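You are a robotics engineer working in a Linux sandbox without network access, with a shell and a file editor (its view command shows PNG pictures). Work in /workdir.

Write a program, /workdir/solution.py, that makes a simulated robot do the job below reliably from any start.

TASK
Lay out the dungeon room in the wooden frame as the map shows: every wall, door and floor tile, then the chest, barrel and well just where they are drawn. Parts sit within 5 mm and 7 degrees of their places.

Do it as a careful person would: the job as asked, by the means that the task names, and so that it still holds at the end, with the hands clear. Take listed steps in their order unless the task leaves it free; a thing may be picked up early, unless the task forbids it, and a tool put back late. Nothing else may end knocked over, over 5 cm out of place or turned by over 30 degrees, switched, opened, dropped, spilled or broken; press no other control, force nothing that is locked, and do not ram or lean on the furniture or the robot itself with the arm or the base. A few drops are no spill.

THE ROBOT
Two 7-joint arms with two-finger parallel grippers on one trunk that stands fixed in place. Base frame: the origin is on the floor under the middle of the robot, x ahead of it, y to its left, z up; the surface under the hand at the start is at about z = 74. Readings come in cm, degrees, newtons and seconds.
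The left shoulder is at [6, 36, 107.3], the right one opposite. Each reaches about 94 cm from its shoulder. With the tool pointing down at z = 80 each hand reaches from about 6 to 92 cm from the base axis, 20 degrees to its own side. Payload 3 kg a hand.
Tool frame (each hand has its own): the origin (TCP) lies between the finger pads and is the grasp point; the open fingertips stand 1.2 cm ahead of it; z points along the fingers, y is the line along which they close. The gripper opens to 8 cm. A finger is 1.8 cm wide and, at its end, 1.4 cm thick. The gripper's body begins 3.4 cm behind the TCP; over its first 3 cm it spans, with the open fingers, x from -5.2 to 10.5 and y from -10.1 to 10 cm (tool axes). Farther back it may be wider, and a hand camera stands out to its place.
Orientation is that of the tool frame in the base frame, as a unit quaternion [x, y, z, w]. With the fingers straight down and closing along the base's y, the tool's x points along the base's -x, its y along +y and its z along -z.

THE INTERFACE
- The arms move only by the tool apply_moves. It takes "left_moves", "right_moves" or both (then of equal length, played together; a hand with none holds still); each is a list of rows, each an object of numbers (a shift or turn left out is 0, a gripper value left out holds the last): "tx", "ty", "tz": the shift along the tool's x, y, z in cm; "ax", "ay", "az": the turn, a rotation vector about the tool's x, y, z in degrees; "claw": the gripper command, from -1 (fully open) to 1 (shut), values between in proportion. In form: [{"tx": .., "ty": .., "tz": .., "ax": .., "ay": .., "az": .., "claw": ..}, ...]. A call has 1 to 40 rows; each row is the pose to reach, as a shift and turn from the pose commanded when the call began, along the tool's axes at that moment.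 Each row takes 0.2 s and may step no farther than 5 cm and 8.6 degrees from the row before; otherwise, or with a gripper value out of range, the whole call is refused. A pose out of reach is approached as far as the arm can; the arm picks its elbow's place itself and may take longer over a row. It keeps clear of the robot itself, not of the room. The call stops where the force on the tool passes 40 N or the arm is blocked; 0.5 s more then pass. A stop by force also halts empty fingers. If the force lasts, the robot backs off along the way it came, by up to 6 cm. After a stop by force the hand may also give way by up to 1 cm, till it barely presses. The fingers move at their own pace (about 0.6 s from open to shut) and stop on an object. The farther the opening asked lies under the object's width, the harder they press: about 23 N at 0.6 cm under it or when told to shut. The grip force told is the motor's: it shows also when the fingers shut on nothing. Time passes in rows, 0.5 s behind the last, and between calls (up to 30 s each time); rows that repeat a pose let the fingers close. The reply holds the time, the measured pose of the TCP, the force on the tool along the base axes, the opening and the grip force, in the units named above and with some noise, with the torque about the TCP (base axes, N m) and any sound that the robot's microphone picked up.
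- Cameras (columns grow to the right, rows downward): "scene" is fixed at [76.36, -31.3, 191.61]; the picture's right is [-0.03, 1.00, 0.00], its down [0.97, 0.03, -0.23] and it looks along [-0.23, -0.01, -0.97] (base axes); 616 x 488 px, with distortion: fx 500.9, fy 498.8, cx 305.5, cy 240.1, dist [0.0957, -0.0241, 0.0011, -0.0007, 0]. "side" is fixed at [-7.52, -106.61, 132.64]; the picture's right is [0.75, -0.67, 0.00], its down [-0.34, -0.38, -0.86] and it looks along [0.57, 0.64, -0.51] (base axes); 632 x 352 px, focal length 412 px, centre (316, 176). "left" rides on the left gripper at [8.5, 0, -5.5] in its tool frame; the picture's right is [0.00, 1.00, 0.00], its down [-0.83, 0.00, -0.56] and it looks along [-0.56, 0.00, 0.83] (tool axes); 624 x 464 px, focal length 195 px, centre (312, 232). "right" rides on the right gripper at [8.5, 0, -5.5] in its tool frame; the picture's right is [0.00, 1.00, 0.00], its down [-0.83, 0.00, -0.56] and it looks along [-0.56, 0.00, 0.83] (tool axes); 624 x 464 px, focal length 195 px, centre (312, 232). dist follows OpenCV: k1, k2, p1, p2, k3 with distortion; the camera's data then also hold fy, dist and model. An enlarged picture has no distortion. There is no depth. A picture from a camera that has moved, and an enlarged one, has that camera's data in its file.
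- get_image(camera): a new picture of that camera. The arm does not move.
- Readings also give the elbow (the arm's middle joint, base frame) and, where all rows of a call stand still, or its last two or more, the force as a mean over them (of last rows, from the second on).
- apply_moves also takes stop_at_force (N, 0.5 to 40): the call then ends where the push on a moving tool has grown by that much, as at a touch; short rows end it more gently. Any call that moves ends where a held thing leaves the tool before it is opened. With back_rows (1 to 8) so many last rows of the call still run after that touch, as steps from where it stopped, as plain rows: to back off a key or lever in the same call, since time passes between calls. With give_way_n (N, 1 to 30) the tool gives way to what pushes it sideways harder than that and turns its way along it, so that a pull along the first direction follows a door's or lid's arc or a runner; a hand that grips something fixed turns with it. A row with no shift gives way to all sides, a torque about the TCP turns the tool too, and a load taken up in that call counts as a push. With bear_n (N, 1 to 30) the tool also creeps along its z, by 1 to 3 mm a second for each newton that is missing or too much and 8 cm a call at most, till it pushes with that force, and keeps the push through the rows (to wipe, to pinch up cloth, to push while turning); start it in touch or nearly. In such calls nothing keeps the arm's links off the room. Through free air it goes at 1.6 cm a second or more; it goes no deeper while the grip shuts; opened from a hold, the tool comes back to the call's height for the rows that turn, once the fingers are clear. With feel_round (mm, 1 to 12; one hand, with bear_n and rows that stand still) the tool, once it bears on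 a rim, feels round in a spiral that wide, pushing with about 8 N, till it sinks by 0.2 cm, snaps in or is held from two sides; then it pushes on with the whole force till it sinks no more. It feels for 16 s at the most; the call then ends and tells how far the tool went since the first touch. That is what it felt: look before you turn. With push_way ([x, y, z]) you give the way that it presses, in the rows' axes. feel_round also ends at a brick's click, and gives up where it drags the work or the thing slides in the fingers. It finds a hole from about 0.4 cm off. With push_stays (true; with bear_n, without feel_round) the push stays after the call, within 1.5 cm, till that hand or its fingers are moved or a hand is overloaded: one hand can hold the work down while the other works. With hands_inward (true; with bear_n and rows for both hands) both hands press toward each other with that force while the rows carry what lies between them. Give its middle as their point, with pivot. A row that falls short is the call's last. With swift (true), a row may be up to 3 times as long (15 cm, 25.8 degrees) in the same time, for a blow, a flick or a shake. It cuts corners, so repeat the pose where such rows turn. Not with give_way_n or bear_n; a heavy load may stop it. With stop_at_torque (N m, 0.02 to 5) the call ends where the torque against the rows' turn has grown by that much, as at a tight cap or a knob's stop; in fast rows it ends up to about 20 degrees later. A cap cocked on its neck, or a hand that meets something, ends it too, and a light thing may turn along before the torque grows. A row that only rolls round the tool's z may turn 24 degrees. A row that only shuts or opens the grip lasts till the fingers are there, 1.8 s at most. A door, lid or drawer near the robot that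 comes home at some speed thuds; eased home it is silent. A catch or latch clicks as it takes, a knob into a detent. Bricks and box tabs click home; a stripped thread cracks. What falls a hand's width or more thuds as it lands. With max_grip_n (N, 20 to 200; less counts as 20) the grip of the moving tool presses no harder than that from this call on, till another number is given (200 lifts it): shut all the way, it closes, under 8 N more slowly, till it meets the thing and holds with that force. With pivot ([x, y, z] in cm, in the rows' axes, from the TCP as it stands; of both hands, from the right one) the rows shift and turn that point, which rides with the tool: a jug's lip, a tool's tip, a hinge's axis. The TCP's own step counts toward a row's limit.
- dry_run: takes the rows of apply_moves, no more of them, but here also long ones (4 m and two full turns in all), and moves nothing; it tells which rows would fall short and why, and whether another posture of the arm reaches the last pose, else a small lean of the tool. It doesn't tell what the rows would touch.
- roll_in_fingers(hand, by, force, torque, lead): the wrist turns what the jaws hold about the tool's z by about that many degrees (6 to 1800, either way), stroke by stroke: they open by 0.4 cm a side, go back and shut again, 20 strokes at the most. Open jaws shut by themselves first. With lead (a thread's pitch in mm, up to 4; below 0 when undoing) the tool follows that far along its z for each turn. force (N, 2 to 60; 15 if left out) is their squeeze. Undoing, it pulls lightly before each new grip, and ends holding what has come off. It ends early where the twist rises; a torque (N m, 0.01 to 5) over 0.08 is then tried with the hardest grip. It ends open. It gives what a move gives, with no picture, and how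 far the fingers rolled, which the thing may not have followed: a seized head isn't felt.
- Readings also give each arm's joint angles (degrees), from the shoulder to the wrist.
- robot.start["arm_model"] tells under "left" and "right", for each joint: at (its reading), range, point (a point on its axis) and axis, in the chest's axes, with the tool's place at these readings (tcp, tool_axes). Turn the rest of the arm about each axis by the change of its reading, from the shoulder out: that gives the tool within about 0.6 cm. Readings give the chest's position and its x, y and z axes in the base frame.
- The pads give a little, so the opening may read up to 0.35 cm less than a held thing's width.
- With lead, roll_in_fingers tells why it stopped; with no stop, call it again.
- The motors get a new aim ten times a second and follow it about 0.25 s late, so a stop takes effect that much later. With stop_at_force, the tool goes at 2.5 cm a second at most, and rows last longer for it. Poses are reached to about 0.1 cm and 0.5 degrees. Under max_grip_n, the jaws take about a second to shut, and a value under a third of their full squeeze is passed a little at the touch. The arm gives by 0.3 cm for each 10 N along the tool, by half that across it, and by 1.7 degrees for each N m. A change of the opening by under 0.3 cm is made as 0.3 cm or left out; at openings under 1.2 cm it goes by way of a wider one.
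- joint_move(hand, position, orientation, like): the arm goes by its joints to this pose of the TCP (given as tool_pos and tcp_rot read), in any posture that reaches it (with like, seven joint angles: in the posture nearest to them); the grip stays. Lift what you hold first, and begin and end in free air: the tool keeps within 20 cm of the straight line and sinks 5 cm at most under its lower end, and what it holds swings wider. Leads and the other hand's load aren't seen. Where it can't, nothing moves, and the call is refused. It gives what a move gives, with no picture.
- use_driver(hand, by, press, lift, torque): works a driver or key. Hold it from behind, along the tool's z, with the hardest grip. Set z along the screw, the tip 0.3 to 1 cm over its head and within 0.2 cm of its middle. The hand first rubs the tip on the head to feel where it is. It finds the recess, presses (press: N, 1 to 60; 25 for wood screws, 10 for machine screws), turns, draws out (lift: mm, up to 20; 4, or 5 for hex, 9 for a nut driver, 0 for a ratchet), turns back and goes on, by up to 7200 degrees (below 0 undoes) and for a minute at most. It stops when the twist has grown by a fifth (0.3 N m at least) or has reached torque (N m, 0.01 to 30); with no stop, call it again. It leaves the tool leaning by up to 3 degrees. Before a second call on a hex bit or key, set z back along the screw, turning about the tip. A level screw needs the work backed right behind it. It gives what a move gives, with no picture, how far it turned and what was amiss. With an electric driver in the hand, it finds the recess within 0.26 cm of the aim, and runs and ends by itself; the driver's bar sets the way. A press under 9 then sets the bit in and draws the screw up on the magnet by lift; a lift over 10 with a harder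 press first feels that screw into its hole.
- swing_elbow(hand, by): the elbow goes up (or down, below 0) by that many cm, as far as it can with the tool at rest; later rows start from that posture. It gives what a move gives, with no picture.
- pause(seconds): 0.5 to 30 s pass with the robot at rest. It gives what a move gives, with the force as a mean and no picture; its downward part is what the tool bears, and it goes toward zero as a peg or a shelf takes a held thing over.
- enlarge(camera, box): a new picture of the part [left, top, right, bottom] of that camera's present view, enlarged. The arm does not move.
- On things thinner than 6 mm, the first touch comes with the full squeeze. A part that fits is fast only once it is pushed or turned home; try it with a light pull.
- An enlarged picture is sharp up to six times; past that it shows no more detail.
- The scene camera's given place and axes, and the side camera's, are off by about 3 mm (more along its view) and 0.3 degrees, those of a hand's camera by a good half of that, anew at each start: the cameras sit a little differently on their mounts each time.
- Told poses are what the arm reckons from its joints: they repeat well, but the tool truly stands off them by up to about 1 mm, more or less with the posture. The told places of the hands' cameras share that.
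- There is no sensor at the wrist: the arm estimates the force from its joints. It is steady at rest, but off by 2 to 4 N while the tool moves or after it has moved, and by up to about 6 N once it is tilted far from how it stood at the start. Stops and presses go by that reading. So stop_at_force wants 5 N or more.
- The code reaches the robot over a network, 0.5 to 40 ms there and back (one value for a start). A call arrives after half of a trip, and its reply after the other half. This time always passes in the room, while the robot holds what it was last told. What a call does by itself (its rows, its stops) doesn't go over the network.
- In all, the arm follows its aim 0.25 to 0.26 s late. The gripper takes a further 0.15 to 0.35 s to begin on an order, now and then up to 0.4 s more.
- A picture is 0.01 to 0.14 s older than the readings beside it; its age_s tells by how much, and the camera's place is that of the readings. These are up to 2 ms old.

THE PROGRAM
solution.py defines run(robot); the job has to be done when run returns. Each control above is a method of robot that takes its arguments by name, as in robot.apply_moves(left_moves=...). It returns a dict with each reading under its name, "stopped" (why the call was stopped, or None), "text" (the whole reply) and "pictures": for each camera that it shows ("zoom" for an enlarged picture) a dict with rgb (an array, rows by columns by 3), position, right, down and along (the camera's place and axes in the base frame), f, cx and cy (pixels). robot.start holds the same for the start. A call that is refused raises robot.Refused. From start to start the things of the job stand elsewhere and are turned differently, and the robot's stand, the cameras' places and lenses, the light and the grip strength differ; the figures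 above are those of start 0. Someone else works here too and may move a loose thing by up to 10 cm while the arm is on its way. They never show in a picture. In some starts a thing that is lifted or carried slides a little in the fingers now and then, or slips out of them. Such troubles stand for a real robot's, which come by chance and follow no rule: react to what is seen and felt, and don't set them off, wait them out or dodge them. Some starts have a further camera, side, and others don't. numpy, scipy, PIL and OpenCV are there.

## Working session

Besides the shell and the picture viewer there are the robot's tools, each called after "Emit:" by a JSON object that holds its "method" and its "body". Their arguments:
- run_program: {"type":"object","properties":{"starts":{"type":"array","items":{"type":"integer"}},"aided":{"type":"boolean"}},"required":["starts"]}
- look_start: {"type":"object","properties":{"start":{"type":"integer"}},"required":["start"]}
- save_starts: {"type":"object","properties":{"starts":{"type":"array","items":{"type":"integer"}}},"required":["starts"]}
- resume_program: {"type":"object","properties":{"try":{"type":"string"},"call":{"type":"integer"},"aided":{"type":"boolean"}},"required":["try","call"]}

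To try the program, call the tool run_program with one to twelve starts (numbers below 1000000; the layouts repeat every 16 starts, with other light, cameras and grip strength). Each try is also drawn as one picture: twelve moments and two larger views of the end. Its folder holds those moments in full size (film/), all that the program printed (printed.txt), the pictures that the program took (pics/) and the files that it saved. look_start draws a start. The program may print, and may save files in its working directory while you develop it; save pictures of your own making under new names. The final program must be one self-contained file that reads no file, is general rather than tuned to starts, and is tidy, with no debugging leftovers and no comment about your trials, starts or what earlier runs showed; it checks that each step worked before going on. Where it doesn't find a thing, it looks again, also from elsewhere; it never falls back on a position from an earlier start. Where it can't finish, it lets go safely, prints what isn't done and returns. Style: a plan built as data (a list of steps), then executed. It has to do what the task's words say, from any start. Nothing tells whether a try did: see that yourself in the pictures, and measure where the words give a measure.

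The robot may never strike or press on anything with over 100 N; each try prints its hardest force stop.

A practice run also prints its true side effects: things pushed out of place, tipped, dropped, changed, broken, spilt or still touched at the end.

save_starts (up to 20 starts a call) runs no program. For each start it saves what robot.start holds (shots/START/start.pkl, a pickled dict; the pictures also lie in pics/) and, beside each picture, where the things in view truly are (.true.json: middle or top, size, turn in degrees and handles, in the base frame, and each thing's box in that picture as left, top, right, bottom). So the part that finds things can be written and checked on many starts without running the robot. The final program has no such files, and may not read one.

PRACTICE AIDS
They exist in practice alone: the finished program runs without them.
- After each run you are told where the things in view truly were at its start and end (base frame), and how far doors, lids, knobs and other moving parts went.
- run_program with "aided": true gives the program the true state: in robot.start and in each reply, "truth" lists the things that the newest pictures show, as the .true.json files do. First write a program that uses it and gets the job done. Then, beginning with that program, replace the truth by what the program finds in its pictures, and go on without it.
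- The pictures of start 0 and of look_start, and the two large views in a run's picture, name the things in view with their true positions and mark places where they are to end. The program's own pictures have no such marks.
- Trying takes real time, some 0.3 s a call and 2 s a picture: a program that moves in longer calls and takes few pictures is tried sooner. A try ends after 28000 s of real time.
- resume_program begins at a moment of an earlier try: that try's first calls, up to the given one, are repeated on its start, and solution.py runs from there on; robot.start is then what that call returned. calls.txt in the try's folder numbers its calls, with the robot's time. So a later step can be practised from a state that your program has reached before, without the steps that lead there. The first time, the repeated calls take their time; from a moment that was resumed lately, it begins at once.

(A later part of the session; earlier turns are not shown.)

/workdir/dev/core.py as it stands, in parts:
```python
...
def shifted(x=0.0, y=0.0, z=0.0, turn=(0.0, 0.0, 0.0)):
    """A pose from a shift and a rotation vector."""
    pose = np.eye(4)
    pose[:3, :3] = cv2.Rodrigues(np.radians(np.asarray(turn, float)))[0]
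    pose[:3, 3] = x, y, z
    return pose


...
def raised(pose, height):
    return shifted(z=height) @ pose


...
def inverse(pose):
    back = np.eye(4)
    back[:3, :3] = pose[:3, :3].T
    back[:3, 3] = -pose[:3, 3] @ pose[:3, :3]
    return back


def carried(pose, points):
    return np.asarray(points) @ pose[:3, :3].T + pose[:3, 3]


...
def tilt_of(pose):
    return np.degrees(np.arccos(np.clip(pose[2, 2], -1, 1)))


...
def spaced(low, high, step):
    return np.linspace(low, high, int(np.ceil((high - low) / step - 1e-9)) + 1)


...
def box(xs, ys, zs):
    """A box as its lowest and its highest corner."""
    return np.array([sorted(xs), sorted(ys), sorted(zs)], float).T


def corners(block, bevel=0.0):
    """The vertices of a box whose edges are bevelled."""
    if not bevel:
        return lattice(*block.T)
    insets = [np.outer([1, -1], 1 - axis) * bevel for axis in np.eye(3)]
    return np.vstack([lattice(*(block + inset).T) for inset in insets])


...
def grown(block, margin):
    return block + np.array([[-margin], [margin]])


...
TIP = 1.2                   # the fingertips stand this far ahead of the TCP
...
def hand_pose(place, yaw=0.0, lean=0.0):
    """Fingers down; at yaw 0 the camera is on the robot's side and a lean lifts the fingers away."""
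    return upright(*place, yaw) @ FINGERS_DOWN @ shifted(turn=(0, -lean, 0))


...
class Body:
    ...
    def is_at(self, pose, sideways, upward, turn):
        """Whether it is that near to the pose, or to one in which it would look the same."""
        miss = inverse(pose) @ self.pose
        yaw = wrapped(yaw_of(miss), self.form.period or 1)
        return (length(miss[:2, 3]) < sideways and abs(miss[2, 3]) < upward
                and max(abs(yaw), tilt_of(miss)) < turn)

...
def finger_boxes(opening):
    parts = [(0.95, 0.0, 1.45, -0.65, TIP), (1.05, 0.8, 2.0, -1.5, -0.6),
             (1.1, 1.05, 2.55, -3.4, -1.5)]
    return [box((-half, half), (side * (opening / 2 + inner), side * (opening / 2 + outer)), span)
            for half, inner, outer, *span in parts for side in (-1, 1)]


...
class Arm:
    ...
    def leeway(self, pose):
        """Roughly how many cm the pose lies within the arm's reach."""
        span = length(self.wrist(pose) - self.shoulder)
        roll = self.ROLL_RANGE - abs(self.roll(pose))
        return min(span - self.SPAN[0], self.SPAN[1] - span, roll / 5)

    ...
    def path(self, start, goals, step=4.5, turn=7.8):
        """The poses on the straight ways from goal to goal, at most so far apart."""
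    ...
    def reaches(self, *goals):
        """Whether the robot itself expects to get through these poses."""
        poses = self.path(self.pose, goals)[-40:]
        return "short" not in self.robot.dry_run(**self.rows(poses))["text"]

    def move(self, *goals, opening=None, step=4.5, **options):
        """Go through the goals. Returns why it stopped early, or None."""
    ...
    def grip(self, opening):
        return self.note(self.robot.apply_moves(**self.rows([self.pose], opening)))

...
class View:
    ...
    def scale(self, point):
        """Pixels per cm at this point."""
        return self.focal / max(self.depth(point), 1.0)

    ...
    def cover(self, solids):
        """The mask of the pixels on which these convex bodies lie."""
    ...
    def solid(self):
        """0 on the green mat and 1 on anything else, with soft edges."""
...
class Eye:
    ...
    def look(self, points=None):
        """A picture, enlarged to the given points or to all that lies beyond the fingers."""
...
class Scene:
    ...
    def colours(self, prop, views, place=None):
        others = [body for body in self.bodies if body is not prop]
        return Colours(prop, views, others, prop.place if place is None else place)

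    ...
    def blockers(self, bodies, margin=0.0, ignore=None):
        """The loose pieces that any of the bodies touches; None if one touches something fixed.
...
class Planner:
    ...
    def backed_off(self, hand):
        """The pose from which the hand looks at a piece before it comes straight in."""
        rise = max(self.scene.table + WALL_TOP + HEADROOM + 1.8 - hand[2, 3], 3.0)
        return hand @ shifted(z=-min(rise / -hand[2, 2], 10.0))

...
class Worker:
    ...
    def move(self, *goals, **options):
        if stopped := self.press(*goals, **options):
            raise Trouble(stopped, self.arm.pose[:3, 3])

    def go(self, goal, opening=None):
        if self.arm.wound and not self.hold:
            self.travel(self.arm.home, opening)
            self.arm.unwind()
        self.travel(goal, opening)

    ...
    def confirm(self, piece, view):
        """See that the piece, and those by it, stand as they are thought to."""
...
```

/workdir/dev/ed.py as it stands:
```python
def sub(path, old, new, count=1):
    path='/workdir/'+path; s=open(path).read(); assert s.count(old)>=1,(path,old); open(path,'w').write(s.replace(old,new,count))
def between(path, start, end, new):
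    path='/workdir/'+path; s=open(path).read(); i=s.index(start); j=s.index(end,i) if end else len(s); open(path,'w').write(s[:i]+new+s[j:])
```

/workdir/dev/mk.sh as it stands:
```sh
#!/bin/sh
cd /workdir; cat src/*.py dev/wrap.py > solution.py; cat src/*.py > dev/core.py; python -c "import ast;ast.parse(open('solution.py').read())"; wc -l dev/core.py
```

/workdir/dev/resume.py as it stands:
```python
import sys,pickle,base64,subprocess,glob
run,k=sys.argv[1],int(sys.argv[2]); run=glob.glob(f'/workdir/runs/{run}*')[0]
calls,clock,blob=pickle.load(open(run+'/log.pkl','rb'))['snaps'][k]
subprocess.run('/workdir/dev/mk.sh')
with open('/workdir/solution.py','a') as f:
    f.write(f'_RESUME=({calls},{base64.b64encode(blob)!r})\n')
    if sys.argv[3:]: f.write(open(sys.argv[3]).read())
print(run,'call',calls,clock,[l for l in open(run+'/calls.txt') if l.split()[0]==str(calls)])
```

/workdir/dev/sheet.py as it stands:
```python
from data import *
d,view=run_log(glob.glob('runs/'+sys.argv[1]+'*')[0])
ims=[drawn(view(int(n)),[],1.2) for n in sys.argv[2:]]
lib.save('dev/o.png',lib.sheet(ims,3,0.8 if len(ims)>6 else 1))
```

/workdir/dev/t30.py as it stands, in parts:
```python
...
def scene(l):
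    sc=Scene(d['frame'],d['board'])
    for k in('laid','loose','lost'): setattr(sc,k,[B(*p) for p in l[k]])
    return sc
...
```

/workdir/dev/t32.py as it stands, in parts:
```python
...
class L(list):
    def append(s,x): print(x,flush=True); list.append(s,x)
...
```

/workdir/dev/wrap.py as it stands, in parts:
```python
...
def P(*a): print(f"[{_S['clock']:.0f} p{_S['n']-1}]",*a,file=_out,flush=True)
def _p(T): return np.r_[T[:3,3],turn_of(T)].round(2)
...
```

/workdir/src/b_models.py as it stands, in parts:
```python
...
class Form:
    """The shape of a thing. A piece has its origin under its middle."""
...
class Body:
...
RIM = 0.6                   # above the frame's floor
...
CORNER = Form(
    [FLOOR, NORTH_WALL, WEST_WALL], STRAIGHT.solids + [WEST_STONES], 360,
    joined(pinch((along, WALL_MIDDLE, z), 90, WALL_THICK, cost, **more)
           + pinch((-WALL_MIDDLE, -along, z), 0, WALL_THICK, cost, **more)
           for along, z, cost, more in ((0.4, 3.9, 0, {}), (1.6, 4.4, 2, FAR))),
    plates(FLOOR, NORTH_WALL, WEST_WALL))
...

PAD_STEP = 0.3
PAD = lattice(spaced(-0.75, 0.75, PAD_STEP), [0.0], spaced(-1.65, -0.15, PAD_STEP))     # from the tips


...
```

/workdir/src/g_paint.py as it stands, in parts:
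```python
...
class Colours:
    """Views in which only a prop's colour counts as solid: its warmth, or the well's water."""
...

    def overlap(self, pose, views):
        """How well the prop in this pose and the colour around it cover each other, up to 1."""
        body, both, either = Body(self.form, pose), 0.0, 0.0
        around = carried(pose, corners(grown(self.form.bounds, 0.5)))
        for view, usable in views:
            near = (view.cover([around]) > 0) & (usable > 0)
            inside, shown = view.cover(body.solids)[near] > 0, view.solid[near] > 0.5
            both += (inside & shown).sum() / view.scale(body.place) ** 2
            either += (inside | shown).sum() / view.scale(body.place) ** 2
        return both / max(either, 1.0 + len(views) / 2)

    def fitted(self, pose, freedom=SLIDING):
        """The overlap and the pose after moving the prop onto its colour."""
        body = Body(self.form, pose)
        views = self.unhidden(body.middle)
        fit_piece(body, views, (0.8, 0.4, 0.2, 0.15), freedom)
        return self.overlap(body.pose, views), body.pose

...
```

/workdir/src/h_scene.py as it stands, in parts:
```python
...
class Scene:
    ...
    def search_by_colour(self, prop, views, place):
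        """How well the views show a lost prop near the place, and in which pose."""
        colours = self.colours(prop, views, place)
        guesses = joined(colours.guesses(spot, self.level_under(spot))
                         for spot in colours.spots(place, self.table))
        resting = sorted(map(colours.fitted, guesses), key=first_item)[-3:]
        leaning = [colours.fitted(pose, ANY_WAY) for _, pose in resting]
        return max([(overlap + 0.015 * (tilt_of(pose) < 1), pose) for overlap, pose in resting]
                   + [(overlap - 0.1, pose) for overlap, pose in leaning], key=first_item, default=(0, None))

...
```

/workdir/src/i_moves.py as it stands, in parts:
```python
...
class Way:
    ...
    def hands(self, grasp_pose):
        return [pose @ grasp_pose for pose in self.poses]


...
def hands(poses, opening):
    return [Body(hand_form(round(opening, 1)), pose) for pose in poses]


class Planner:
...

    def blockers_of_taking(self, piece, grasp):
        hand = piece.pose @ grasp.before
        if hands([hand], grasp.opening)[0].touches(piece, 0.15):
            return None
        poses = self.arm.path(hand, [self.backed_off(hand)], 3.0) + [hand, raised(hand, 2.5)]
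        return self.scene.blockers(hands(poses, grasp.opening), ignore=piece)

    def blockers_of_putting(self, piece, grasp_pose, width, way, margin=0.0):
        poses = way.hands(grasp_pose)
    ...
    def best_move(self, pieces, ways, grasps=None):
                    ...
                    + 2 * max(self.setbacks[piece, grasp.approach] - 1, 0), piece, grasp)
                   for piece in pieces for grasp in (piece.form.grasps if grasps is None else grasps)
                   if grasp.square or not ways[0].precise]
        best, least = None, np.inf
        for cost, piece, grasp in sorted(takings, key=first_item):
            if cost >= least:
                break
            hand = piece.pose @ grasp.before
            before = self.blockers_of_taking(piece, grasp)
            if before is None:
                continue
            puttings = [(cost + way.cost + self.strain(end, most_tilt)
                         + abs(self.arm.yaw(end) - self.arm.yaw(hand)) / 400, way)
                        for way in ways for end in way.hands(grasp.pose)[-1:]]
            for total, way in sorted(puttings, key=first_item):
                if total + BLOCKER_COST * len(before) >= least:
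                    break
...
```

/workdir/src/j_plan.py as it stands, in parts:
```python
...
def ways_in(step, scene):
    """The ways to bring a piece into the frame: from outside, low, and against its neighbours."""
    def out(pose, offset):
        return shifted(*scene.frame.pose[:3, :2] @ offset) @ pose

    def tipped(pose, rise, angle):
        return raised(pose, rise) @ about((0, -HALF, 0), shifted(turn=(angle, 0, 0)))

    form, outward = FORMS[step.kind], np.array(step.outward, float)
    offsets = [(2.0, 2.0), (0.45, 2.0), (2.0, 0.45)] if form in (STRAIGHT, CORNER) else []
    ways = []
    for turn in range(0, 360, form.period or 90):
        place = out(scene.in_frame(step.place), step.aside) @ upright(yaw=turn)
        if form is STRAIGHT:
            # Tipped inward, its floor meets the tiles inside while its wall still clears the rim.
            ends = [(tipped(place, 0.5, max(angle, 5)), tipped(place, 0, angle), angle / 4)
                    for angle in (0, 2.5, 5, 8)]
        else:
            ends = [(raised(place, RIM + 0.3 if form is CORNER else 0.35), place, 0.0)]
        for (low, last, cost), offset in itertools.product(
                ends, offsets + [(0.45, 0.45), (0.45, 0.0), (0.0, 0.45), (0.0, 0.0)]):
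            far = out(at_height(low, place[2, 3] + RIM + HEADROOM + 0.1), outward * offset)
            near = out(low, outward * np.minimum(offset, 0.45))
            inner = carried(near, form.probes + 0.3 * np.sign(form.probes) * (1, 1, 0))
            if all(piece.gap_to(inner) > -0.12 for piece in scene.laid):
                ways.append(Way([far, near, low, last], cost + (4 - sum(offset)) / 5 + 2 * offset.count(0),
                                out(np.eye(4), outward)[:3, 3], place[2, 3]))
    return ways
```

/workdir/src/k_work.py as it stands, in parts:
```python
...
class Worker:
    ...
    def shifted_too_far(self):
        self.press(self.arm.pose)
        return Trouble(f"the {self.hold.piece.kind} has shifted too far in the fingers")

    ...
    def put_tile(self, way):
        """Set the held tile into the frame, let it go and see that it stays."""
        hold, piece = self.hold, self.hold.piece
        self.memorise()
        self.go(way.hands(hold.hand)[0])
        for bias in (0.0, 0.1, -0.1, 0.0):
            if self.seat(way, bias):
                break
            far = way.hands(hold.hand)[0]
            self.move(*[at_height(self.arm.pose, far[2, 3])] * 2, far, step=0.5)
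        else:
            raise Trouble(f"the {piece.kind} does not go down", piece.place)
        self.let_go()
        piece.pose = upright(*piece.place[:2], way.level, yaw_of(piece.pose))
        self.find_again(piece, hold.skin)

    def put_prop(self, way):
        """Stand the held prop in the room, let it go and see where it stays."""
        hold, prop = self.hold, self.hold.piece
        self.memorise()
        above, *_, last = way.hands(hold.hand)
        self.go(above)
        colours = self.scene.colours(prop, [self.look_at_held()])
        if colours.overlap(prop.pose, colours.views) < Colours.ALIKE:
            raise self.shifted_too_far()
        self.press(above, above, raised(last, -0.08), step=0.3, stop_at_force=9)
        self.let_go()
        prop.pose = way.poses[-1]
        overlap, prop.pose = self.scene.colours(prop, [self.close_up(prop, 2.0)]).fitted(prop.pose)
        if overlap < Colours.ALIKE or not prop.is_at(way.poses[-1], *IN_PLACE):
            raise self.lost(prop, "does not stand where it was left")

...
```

```bash
cd /workdir && python - <<'E'
import sys; sys.path.insert(0,'dev')
from ed import *
# 1 corner seating
sub('src/j_plan.py','''        else:
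            ends = [(raised(place, RIM + 0.3 if form is CORNER else 0.35), place, 0.0)]''',
'''        else:
            # A corner skims the rim, so that its floor pushes its neighbours instead of landing on them.
            ends = [(raised(place, RIM + 0.07 if form is CORNER else 0.35), place, 0.0)]''')
sub('src/k_work.py','for bias in (0.0, 0.1, -0.1, 0.0):','for bias in (0.03, 0.13, -0.07, 0.2):')
# 2 line of sight
sub('src/b_models.py','''

PAD_STEP = 0.3''','''# The space through which the hand's camera sees what the fingers hold.
SIGHT = Form([box((x - 0.45, x + 0.45), (0.24 * x - 2.4, 2.4 - 0.24 * x), (0.25 - 0.73 * x, 1.15 - 0.73 * x))
              for x in spaced(3.4, 8.5, 0.85)])

PAD_STEP = 0.3''')
sub('src/i_moves.py','''    def blockers_of_taking(self, piece, grasp):''','''    def blockers_of_taking(self, piece, grasp, in_sight):''')
sub('src/i_moves.py','''        return self.scene.blockers(hands(poses, grasp.opening), ignore=piece)

    def blockers_of_putting''','''        return self.scene.blockers(hands(poses, grasp.opening) + [Body(SIGHT, hand)] * in_sight, ignore=piece)

    def blockers_of_putting''')
sub('src/i_moves.py','before = self.blockers_of_taking(piece, grasp)','before = self.blockers_of_taking(piece, grasp, ways[0].precise)')
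# 3 glare
sub('src/k_work.py','''        if colours.overlap(prop.pose, colours.views) < Colours.ALIKE:
            raise self.shifted_too_far()''','''        if colours.overlap(prop.pose, colours.views) < Colours.ALIKE <= colours.fitted(prop.pose)[0]:
            raise self.shifted_too_far()''')
between('src/g_paint.py','    def overlap(self, pose, views):','    def fitted(','''    def overlap(self, pose, views):
        """How well the prop in this pose and the colour around it cover each other, up to 1."""
        def share(areas):
            both, either = np.sum(areas, axis=0)
            return both / max(either, 1.0 + len(areas) / 2)

        body, areas = Body(self.form, pose), []
        around = carried(pose, corners(grown(self.form.bounds, 0.5)))
        for view, usable in views:
            near = (view.cover([around]) > 0) & (usable > 0)
            inside, shown = view.cover(body.solids)[near] > 0, view.solid[near] > 0.5
            areas.append(np.sum([inside & shown, inside | shown], axis=1) / view.scale(body.place) ** 2)
        # Of three views, one may be spoilt by glare.
        return max(map(share, itertools.combinations(areas, len(areas) - (len(areas) > 2))))

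''')
E
grep -n "colour" runs/016_start{3,10,4,8}/log.txt | cut -c1-120 | sed 's/runs.016_//' | tail -70; grep -n "STEP #10\b" -A6 runs/016_start15/log.txt | cut -c1-200
```

```text
start3/log.txt:197:[548 p117]   colour in hand 0.99
start3/log.txt:199:[553 p118]   colour fit 0.97 [ 0.05 -0.02  0.    0.    0.   -0.22]
start3/log.txt:205:[569 p121]   colour in hand 0.88
start3/log.txt:207:[574 p122]   colour fit 0.81 [-0.01  0.14  0.    0.    0.    0.08]
start3/log.txt:214:[590 p125]   colour in hand 0.0
start3/log.txt:226:[613 p129]   colour in hand 0.0
start3/log.txt:238:[637 p133]   colour in hand 0.0
start3/log.txt:251:[661 p137]   colour in hand 0.0
start3/log.txt:264:[685 p141]   colour in hand 0.0
start3/log.txt:275:[713 p145]   colour in hand 0.59
start3/log.txt:286:[738 p149]   colour in hand 0.94
start3/log.txt:288:[743 p150]   colour fit 0.96 [ 0.1  -0.11  0.    0.    0.    0.74]
start3/log.txt:291:[767 p162]   colour chest 0.94 (63.8,-29.3,75.9 y89 t0)
start3/log.txt:292:[767 p162]   colour barrel 0.84 (58.5,-29.2,75.9 y37 t0)
start3/log.txt:293:[767 p162]   colour well 0.96 (58.7,-34.7,75.9 y-0 t0)
start3/log.txt:294:[767 p162]   colour chest 0.94 (63.8,-29.3,75.9 y89 t0)
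start3/log.txt:295:[767 p162]   colour barrel 0.84 (58.5,-29.2,75.9 y37 t0)
start3/log.txt:296:[767 p162]   colour barrel 0.84 (58.5,-29.2,75.9 y37 t0)
start10/log.txt:76:[382 p87]   colour well 0.92 (86.6,-66.3,74.1 y67 t0)
start10/log.txt:85:[440 p100]   colour well 0.94 (80.8,-69.9,74.1 y1 t0)
start10/log.txt:357:[1096 p259]   colour in hand 0.98
start10/log.txt:360:[1101 p260]   colour fit 0.98 [ 0.04 -0.04  0.    0.    0.   -0.4 ]
start10/log.txt:366:[1118 p263]   colour in hand 0.86
start10/log.txt:368:[1123 p264]   colour fit 0.81 [ 0.04  0.13  0.    0.    0.   -1.38]
start10/log.txt:380:[1164 p269]   colour in hand 0.1
start10/log.txt:392:[1186 p273]   colour in hand 0.24
start10/log.txt:405:[1209 p277]   colour in hand 0.62
start10/log.txt:418:[1233 p281]   colour in hand 0.0
start10/log.txt:431:[1258 p285]   colour in hand 0.0
start10/log.txt:442:[1285 p289]   colour in hand 0.91
start10/log.txt:444:[1291 p290]   colour fit 0.95 [0.04 0.04 0.   0.   0.   1.3 ]
start10/log.txt:447:[1318 p302]   colour chest 0.92 (64.0,-34.5,75.9 y89 t0)
start10/log.txt:448:[1318 p302]   colour barrel 0.84 (63.9,-35.7,77.0 y89 t90)
start10/log.txt:449:[1318 p302]   colour well 0.97 (58.7,-39.7,75.9 y-0 t0)
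start10/log.txt:450:[1318 p302]   colour chest 0.92 (64.0,-34.5,75.9 y89 t0)
start10/log.txt:451:[1318 p302]   colour barrel 0.84 (63.9,-35.7,77.0 y89 t90)
start10/log.txt:452:[1318 p302]   colour barrel 0.72 (58.7,-34.3,75.9 y106 t0)
start4/log.txt:249:[771 p179]   colour in hand 0.97
start4/log.txt:251:[776 p180]   colour fit 0.92 [-0.1  -0.02  0.    0.    0.    0.73]
start4/log.txt:257:[792 p183]   colour in hand 0.94
start4/log.txt:259:[798 p184]   colour fit 0.9 [0.05 0.11 0.   0.   0.   0.54]
start4/log.txt:265:[813 p187]   colour in hand 0.0
start4/log.txt:276:[839 p191]   colour in hand 0.0
start4/log.txt:287:[866 p195]   colour in hand 0.91
start4/log.txt:289:[872 p196]   colour fit 0.96 [ 0.05 -0.    0.    0.    0.    3.  ]
start4/log.txt:292:[895 p208]   colour chest 0.92 (63.7,-34.5,75.8 y88 t0)
start4/log.txt:293:[895 p208]   colour barrel 0.81 (58.4,-34.3,75.8 y-1 t0)
start4/log.txt:294:[895 p208]   colour well 0.91 (58.4,-39.7,75.8 y7 t0)
start4/log.txt:295:[895 p208]   colour barrel 0.81 (58.4,-34.3,75.8 y-1 t0)
start4/log.txt:296:[895 p208]   colour well 0.91 (58.4,-39.7,75.8 y7 t0)
start4/log.txt:297:[895 p208]   colour barrel 0.81 (58.4,-34.3,75.8 y-1 t0)
start8/log.txt:228:[724 p155]   colour in hand 0.98
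start8/log.txt:230:[730 p156]   colour fit 0.95 [ 0.08 -0.01  0.    0.    0.    0.02]
start8/log.txt:236:[742 p159]   colour in hand 0.88
start8/log.txt:238:[748 p160]   colour fit 0.83 [  0.17   0.1    0.     0.     0.   -56.12]
start8/log.txt:244:[766 p163]   colour in hand 0.54
start8/log.txt:255:[788 p167]   colour in hand 0.93
start8/log.txt:257:[794 p168]   colour fit 0.96 [ 0.12 -0.03  0.    0.    0.   -0.12]
start8/log.txt:260:[818 p180]   colour chest 0.93 (63.8,-34.3,75.7 y89 t0)
start8/log.txt:261:[818 p180]   colour barrel 0.86 (58.7,-34.3,75.8 y59 t0)
start8/log.txt:262:[818 p180]   colour well 0.96 (58.8,-39.7,75.9 y10 t0)
start8/log.txt:263:[818 p180]   colour chest 0.93 (63.8,-34.3,75.7 y89 t0)
start8/log.txt:264:[818 p180]   colour barrel 0.86 (58.7,-34.3,75.8 y59 t0)
start8/log.txt:265:[818 p180]   colour barrel 0.86 (58.7,-34.3,75.8 y59 t0)
62:[317 p63] STEP #10 keeping the barrel in reach j [-4. 26. -3.] off [-0.03 -0.02  0.02]
63-[317 p63]   DRAG barrel None
64-[317 p63] TROUBLE the barrel could not be taken where it lay [ 88.35 -62.59  75.45]
65-[317 p63] STEP #11 recovering j [-4. 26. -3.] off [-0.03 -0.02  0.02]
66-[353 p75]   through []
67-[353 p75]   colour barrel 0.87 (88.4,-62.7,74.1 y39 t0)
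68-[353 p75]  REVISE 2s at [ 88.3 -62.6  75.5] [64, 68, 72] ['barrel(88.4,-62.6,74.1 y-5 t0)->(88.4,-62.7,74.1 y39 t0)'] lost []
```

```bash
cd /workdir && python - <<'E'
import sys; sys.path.insert(0,'dev')
from ed import *
sub('src/h_scene.py','''        return max([(overlap + 0.015 * (tilt_of(pose) < 1), pose) for overlap, pose in resting]
                   + [(overlap - 0.1, pose) for overlap, pose in leaning], key=first_item, default=(0, None))''',
'''        merits = [(overlap + 0.015 * (tilt_of(pose) < 1) + 0.08 * prop.is_at(pose, 0.6, 0.3, 12), pose)
                  for overlap, pose in resting] + [(overlap - 0.1, pose) for overlap, pose in leaning]
        return max(merits, key=first_item, default=(0, None))''')
E
cat > dev/hookA.py <<'E'
def _hook(job):
    w=job.worker; arm=w.arm; sc=job.scene
    b=[p for p in sc.loose if p.kind=='barrel'][0]
    for yaw,lean,skew,depth in _CANDS:
        op=3.3+abs(skew)/60
        pose=hand_pose((0,0,.85),yaw,lean)@shifted(z=-depth)@shifted(turn=(skew,0,0))@shifted(z=-TIP)
        tips=carried(pose,np.vstack([corners(p) for p in finger_boxes(op)]))
        pose=raised(pose,max(0.2-tips[:,2].min(),0))
        h=shifted(*b.place)@pose
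        above=w.planner.backed_off(h)
        P('CAND',yaw,lean,skew,depth,arm.leeway(h),arm.leeway(above))
        w.go(above,op); P('reaches',arm.reaches(h))
        w.confirm(b,w.eye.look())
        h=shifted(*b.place)@pose; above=w.planner.backed_off(h)
        P('move',arm.move(above,above,h,stop_at_force=10),_p(inverse(h)@arm.pose),_S['reply']['right_ft_force'],arm.joints)
        w.eye.look(); arm.grip(0); w.eye.look()
        P('lift',arm.move(raised(h,1.5),shifted(-2,-2,0)@raised(h,1.5),step=1),arm.opening); w.eye.look()
        P('down',arm.move(raised(h,1.5),raised(h,0.05),step=.5),arm.opening); arm.grip(op); w.eye.look()
        arm.move(above,step=1); w.eye.look()
    raise SystemExit
E
(echo "_CANDS=[(215,-52.5,0,0.8),(235,-52.5,-18,0.8),(80,28,30,0)]"; cat dev/hookA.py | sed 's/raise SystemExit/job.plan=[]/') > dev/hook.py; python dev/resume.py 016_start15 10 dev/hook.py
```

```text
2499 dev/core.py
/workdir/runs/016_start15 call 162 316.7 ['162 317.3 s dry_run\n']
```

Emit:
{"method": "resume_program", "body": {"try": "016_start15", "call": 162}}

```text
start 15: the program crashed; ended at 326 s after 3 calls; force stops 0; side effects: none; picture: runs/017_start15/film.png
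truly, at the start (base frame, cm): flagstone tile middle [45.2, -24.0, 74.4], turned 84.0 degrees; iron grate tile middle [62.2, -53.6, 74.4], turned 55.0 degrees; flagstone tile middle [53.7, 5.3, 74.4], turned -95.0 degrees; flagstone tile middle [78.5, -62.7, 74.4], turned 19.0 degrees; straight wall tile middle [59.3, -15.9, 76.9], turned -7.0 degrees; double door corner tile middle [68.7, -62.3, 76.9], turned -151.0 degrees; blind corner tile middle [32.8, -21.0, 76.9], turned -56.0 degrees; straight wall tile middle [34.8, -80.5, 76.9], turned -123.0 degrees; straight wall tile middle [75.0, -4.2, 76.9], turned -8.0 degrees; door wall tile middle [55.3, -76.3, 76.9], turned -65.0 degrees; straight wall tile middle [68.2, -13.9, 76.9], turned -103.0 degrees; straight wall tile middle [72.3, -53.3, 76.9], turned -47.0 degrees; straight wall tile middle [64.1, -2.2, 76.9], turned 60.0 degrees; blind corner tile middle [53.4, -59.7, 76.9], turned -165.0 degrees; door wall tile middle [37.8, -12.4, 76.9], turned 70.0 degrees; blind corner tile middle [65.0, -81.9, 76.9], turned -88.0 degrees
truly, at the end (base frame, cm): flagstone tile middle [63.8, -34.2, 75.3], turned 90.0 degrees; iron grate tile middle [63.8, -39.6, 75.3], turned 0.0 degrees; flagstone tile middle [58.7, -34.5, 75.3], turned -90.0 degrees; flagstone tile middle [58.7, -39.6, 75.3], turned 90.0 degrees; straight wall tile middle [53.8, -13.3, 76.9], turned 0.0 degrees; double door corner tile middle [68.7, -62.3, 76.9], turned -151.0 degrees; blind corner tile middle [32.8, -21.0, 76.9], turned -56.0 degrees; straight wall tile middle [34.8, -80.5, 76.9], turned -123.0 degrees; straight wall tile middle [75.0, -4.2, 76.9], turned -8.0 degrees; door wall tile middle [55.3, -76.3, 76.9], turned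 -65.0 degrees; straight wall tile middle [68.2, -13.9, 76.9], turned -103.0 degrees; straight wall tile middle [37.6, -45.2, 76.9], turned -60.0 degrees; straight wall tile middle [64.1, -2.2, 76.9], turned 60.0 degrees; blind corner tile middle [53.4, -59.7, 76.9], turned -165.0 degrees; door wall tile middle [37.8, -12.4, 76.9], turned 70.0 degrees; blind corner tile middle [65.0, -81.9, 76.9], turned -88.0 degrees
Traceback (most recent call last):
  File "solution.py", line 2605, in run
    try: (_resumed if _RESUME else _run)(_Proxy(robot))
         ~~~~~~~~~~~~~~~~~~~~~~~~~~~~~~~^^^^^^^^^^^^^^^
  File "solution.py", line 2597, in _resumed
    _hook(job)
    ~~~~~^^^^^
  File "solution.py", line 2624, in _hook
    w.confirm(b,w.eye.look())
    ~~~~~~~~~^^^^^^^^^^^^^^^^
  File "solution.py", line 2155, in confirm
    raise Trouble(f"something by the {piece.kind} has moved", spot)
<run_path>.Trouble: something by the barrel has moved
```

```bash
cd /workdir && cat runs/017_start15/log.txt | head; sed -i 's/w.confirm(b,w.eye.look())/b.inspected=True; w.confirm(b,w.eye.look())/' dev/hookA.py; (echo "_CANDS=[(215,-52.5,0,0.8),(235,-52.5,-18,0.8),(80,28,30,0)]"; cat dev/hookA.py | sed 's/raise SystemExit/job.plan=[]/') > dev/hook.py; python dev/resume.py 016_start15 10 dev/hook.py
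```

```text
[317 p-1] CAND 215 -52.5 0 0.8 -0.016878200182461 3.590090904626874
[326 p-1] reaches True
[326 p0]   fit 1.00 moved [-0.05 -0.   -0.14]
[326 p0] TROUBLE something by the barrel has moved [ 96.91 -58.08  75.09]
[326 p0] Traceback (most recent call last):
  File "solution.py", line 2605, in run
    try: (_resumed if _RESUME else _run)(_Proxy(robot))
         ~~~~~~~~~~~~~~~~~~~~~~~~~~~~~~~^^^^^^^^^^^^^^^
  File "solution.py", line 2597, in _resumed
    _hook(job)
2499 dev/core.py
/workdir/runs/016_start15 call 162 316.7 ['162 317.3 s dry_run\n']
```

Emit:
{"method": "resume_program", "body": {"try": "016_start15", "call": 162}}

```text
start 15: the program ran to its end; ended at 381 s after 43 calls; force stops 0; side effects: none; picture: runs/018_start15/film.png
truly, at the start (base frame, cm): flagstone tile middle [45.2, -24.0, 74.4], turned 84.0 degrees; iron grate tile middle [62.2, -53.6, 74.4], turned 55.0 degrees; flagstone tile middle [53.7, 5.3, 74.4], turned -95.0 degrees; flagstone tile middle [78.5, -62.7, 74.4], turned 19.0 degrees; straight wall tile middle [59.3, -15.9, 76.9], turned -7.0 degrees; double door corner tile middle [68.7, -62.3, 76.9], turned -151.0 degrees; blind corner tile middle [32.8, -21.0, 76.9], turned -56.0 degrees; straight wall tile middle [34.8, -80.5, 76.9], turned -123.0 degrees; straight wall tile middle [75.0, -4.2, 76.9], turned -8.0 degrees; door wall tile middle [55.3, -76.3, 76.9], turned -65.0 degrees; straight wall tile middle [68.2, -13.9, 76.9], turned -103.0 degrees; straight wall tile middle [72.3, -53.3, 76.9], turned -47.0 degrees; straight wall tile middle [64.1, -2.2, 76.9], turned 60.0 degrees; blind corner tile middle [53.4, -59.7, 76.9], turned -165.0 degrees; door wall tile middle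 [37.8, -12.4, 76.9], turned 70.0 degrees; blind corner tile middle [65.0, -81.9, 76.9], turned -88.0 degrees
truly, at the end (base frame, cm): flagstone tile middle [63.8, -34.2, 75.3], turned 90.0 degrees; iron grate tile middle [63.8, -39.6, 75.3], turned 0.0 degrees; flagstone tile middle [58.7, -34.5, 75.3], turned -90.0 degrees; flagstone tile middle [58.7, -39.6, 75.3], turned 90.0 degrees; straight wall tile middle [53.8, -13.3, 76.9], turned 0.0 degrees; double door corner tile middle [68.0, -62.6, 76.9], turned -152.0 degrees; blind corner tile middle [32.8, -21.0, 76.9], turned -56.0 degrees; straight wall tile middle [34.8, -80.5, 76.9], turned -123.0 degrees; straight wall tile middle [75.0, -4.2, 76.9], turned -8.0 degrees; door wall tile middle [55.3, -76.3, 76.9], turned -65.0 degrees; straight wall tile middle [68.2, -13.9, 76.9], turned -103.0 degrees; straight wall tile middle [37.6, -45.2, 76.9], turned -60.0 degrees; straight wall tile middle [64.1, -2.2, 76.9], turned 60.0 degrees; blind corner tile middle [53.4, -59.7, 76.9], turned -165.0 degrees; door wall tile middle [37.8, -12.4, 76.9], turned 70.0 degrees; blind corner tile middle [65.0, -81.9, 76.9], turned -88.0 degrees
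done
```

```bash
cd /workdir && cat runs/018_start15/log.txt | cut -c1-190; python dev/sheet.py 018_start15 1 2 3 7 8 9 13 14 15
```

```text
[317 p-1] CAND 215 -52.5 0 0.8 -0.016878200182461 3.590090904626874
[326 p-1] reaches True
[326 p0]   fit 1.00 moved [-0.05  0.01  0.03]
[331 p0] move None [ 0.08  0.02 -0.04  0.19  0.01  0.17] [0.7, 0.2, 0.5] [-23.2, 86.8, -5.5, 31.7, 69.1, 51.7, 81.3]
[332 p1]   grip 0 -> 0.0 22.7 [0.3, -0.6, 1.3]
[334 p2] lift None 0.0
[336 p3] down None 0.0
[338 p3]   grip 3.3 -> 3.31 0.1 [0.7, -1.5, 1.0]
[340 p5] CAND 235 -52.5 -18 0.8 0.35928462419845175 5.550771333333969
[342 p5] reaches True
[342 p6]   fit 0.02 moved [ 0.14 -0.19  0.01]
[347 p6]   STOP stopped in row 5 (right hand): the force on the tool changed by as much as was asked; the commanded pose now l [ 85.91 -64.45  77.99] [0.7, 0.1, -0.5] 3.6
[347 p6] move stopped in row 5 (right hand): the force on the tool changed by as much as was asked; the commanded pose now lies on the row's line, as far along as the tool got [ 0.47  0.1  -
[348 p7]   grip 0 -> 0.0 23.4 [1.0, 0.0, 0.2]
[350 p8] lift None 0.0
[353 p9] down None 0.0
[354 p9]   grip 3.6 -> 3.6 0.1 [0.1, -1.5, 1.0]
[356 p11] CAND 80 28 30 0 0.22348830000551345 4.260362280318503
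[364 p11] reaches True
[364 p12]   fit 0.90 moved [  0.96   2.31 -22.21]
[369 p12] move None [ 0.01 -0.02 -0.07 -0.1  -0.03 -0.2 ] [-0.3, -0.2, 2.1] [-21.7, 84.3, 3.7, 33.4, 40.9, 43.0, -120.6]
[370 p13]   grip 0 -> 0.0 23.5 [1.5, -0.6, 1.1]
[372 p14] lift None 0.0
[374 p15] down None 0.0
[376 p15]   grip 3.8 -> 3.8 0.0 [-0.2, -0.1, 1.2]
[381 p17] real time 78
```

View /workdir/dev/o.png

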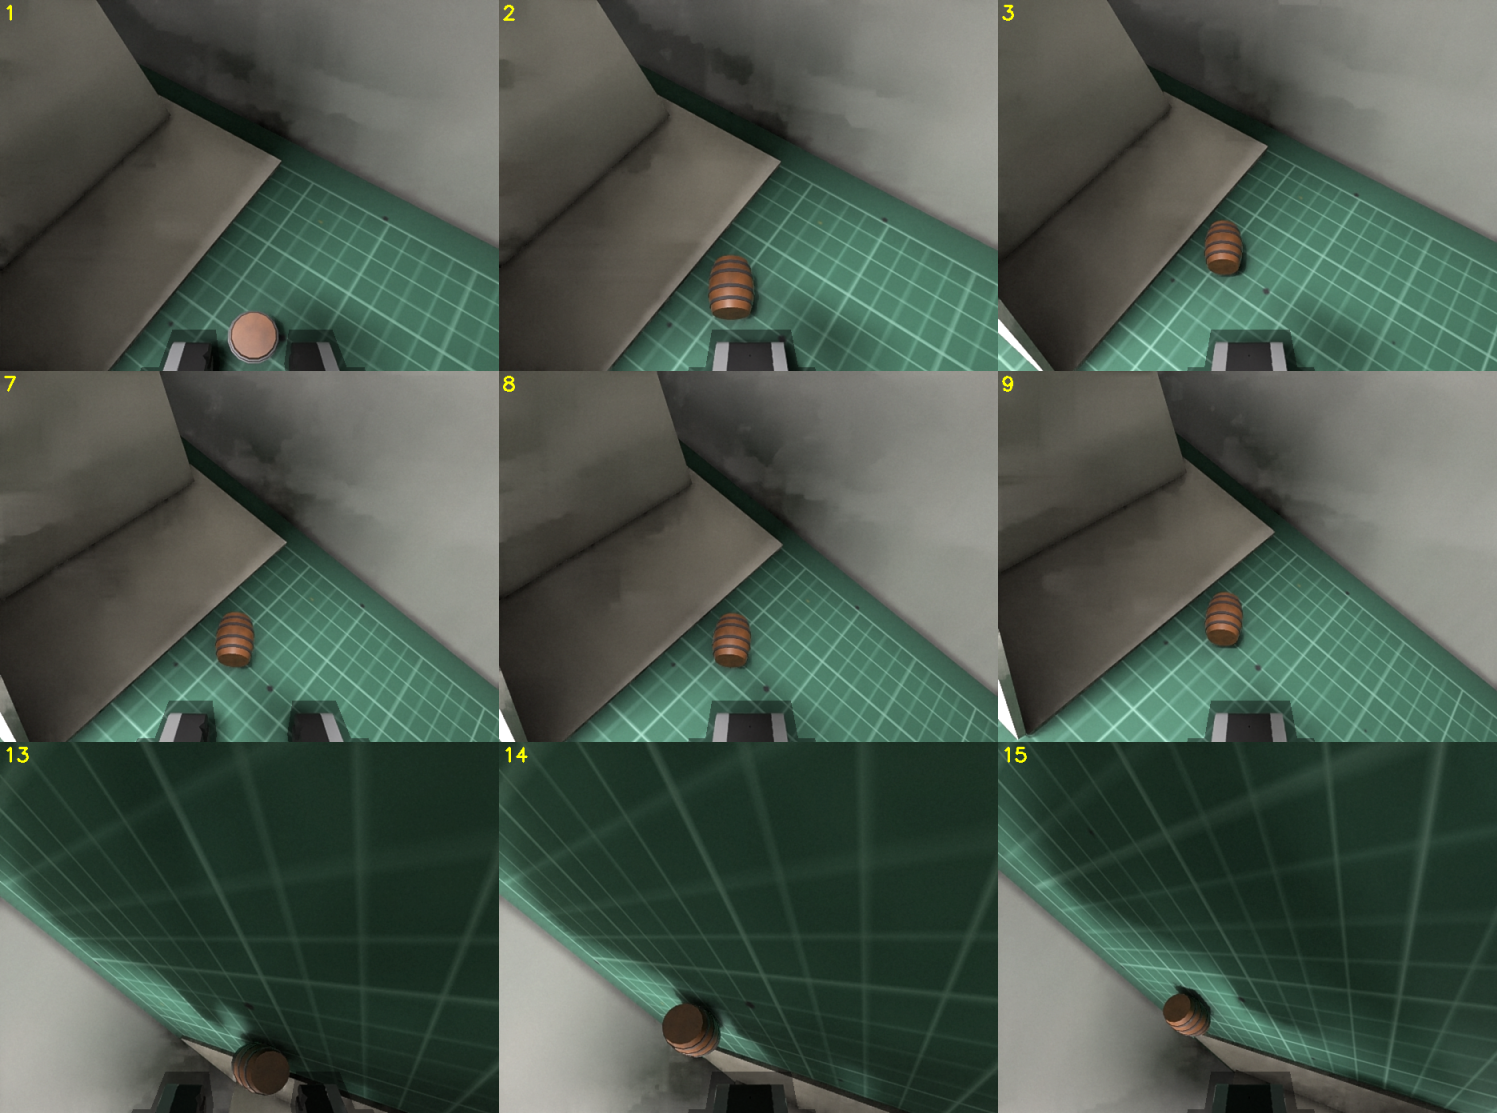

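```bash
cd /workdir && (echo "_CANDS=[(80,28,30,0),(98,12,33,0),(74,30,26,0),(236,-52.5,-18,0)]"; cat dev/hookA.py | sed 's/raise SystemExit/job.plan=[]/') > dev/hook.py; python dev/resume.py 016_start15 10 dev/hook.py
```

```text
2499 dev/core.py
/workdir/runs/016_start15 call 162 316.7 ['162 317.3 s dry_run\n']
```

Emit:
{"method": "resume_program", "body": {"try": "016_start15", "call": 162}}

```text
start 15: the program ran to its end; ended at 393 s after 57 calls; force stops 0; side effects: none; picture: runs/019_start15/film.png
truly, at the start (base frame, cm): flagstone tile middle [45.2, -24.0, 74.4], turned 84.0 degrees; iron grate tile middle [62.2, -53.6, 74.4], turned 55.0 degrees; flagstone tile middle [53.7, 5.3, 74.4], turned -95.0 degrees; flagstone tile middle [78.5, -62.7, 74.4], turned 19.0 degrees; straight wall tile middle [59.3, -15.9, 76.9], turned -7.0 degrees; double door corner tile middle [68.7, -62.3, 76.9], turned -151.0 degrees; blind corner tile middle [32.8, -21.0, 76.9], turned -56.0 degrees; straight wall tile middle [34.8, -80.5, 76.9], turned -123.0 degrees; straight wall tile middle [75.0, -4.2, 76.9], turned -8.0 degrees; door wall tile middle [55.3, -76.3, 76.9], turned -65.0 degrees; straight wall tile middle [68.2, -13.9, 76.9], turned -103.0 degrees; straight wall tile middle [72.3, -53.3, 76.9], turned -47.0 degrees; straight wall tile middle [64.1, -2.2, 76.9], turned 60.0 degrees; blind corner tile middle [53.4, -59.7, 76.9], turned -165.0 degrees; door wall tile middle [37.8, -12.4, 76.9], turned 70.0 degrees; blind corner tile middle [65.0, -81.9, 76.9], turned -88.0 degrees
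truly, at the end (base frame, cm): flagstone tile middle [63.8, -34.2, 75.3], turned 90.0 degrees; iron grate tile middle [63.8, -39.6, 75.3], turned 0.0 degrees; flagstone tile middle [58.7, -34.5, 75.3], turned -90.0 degrees; flagstone tile middle [58.7, -39.6, 75.3], turned 90.0 degrees; straight wall tile middle [53.8, -13.3, 76.9], turned 0.0 degrees; double door corner tile middle [68.7, -62.3, 76.9], turned -151.0 degrees; blind corner tile middle [32.8, -21.0, 76.9], turned -56.0 degrees; straight wall tile middle [34.8, -80.5, 76.9], turned -123.0 degrees; straight wall tile middle [75.0, -4.2, 76.9], turned -8.0 degrees; door wall tile middle [55.3, -76.3, 76.9], turned -65.0 degrees; straight wall tile middle [68.2, -13.9, 76.9], turned -103.0 degrees; straight wall tile middle [37.6, -45.2, 76.9], turned -60.0 degrees; straight wall tile middle [64.1, -2.2, 76.9], turned 60.0 degrees; blind corner tile middle [53.4, -59.7, 76.9], turned -165.0 degrees; door wall tile middle [37.8, -12.4, 76.9], turned 70.0 degrees; blind corner tile middle [65.0, -81.9, 76.9], turned -88.0 degrees
done
```

```bash
cd /workdir && cat runs/019_start15/log.txt | cut -c1-150; python dev/sheet.py 019_start15 1 2 3 7 8 9 13 14 15
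```

```text
[317 p-1] CAND 80 28 30 0 0.175849431815152 4.2121646250865155
[321 p-1] reaches True
[321 p0]   fit 1.00 moved [ 0.13  0.33 -2.43]
[325 p0] move None [-0.02 -0.02  0.01  0.02 -0.1  -0.39] [-0.3, 0.5, 2.5] [-27.8, 83.0, 15.6, 37.2, 28.1, 40.6, -120.2]
[326 p1]   grip 0 -> 0.0 22.7 [0.6, -0.1, 1.1]
[328 p2] lift None 0.0
[330 p3] down None 0.0
[332 p3]   grip 3.8 -> 3.8 0.0 [0.3, -1.6, -0.1]
[334 p5] CAND 98 12 33 0 0.07416436414983707 3.7307903215859284
[336 p5] reaches True
[336 p6]   fit 0.00 moved [0. 0. 0.]
[340 p6] move None [ 0.04  0.05 -0.    0.43 -0.15 -0.34] [-1.7, 0.7, 1.7] [-26.5, 82.2, 13.7, 37.6, 22.0, 40.3, -136.4]
[342 p7]   grip 0 -> 0.0 23.7 [-1.8, 0.7, 1.6]
[343 p8] lift None 0.0
[346 p9] down None 0.0
[347 p9]   grip 3.85 -> 3.8 0.1 [-0.6, -0.9, 0.2]
[350 p11] CAND 74 30 26 0 -0.07520951559907019 3.9126985719692726
[352 p11] reaches True
[352 p12]   fit 0.03 moved [ 0.18 -0.13 -0.04]
[356 p12] move None [-0.   -0.01  0.03  0.06  0.06 -0.19] [0.2, 0.6, 1.4] [-26.2, 84.9, 12.6, 33.1, 28.9, 43.4, -112.6]
[358 p13]   grip 0 -> 0.0 23.7 [-0.5, -1.3, 2.2]
[359 p14] lift None 0.0
[362 p15] down None 0.0
[363 p15]   grip 3.73 -> 3.71 0.0 [0.9, -1.1, 1.3]
[366 p17] CAND 236 -52.5 -18 0 0.019940386402012678 5.153299368130703
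[374 p17] reaches True
[374 p18]   fit 0.00 moved [0. 0. 0.]
[379 p18] move None [ 0.   -0.    0.04 -0.34  0.18 -0.09] [0.7, -0.9, 0.1] [-25.5, 85.5, 4.3, 34.6, 63.2, 46.8, 66.2]
[380 p19]   grip 0 -> 0.0 23.6 [0.8, -1.1, 0.1]
[382 p20] lift None 0.0
[384 p21] down None 0.0
[386 p21]   grip 3.6 -> 3.6 0.1 [0.7, -0.4, 0.6]
[393 p23] real time 93
```

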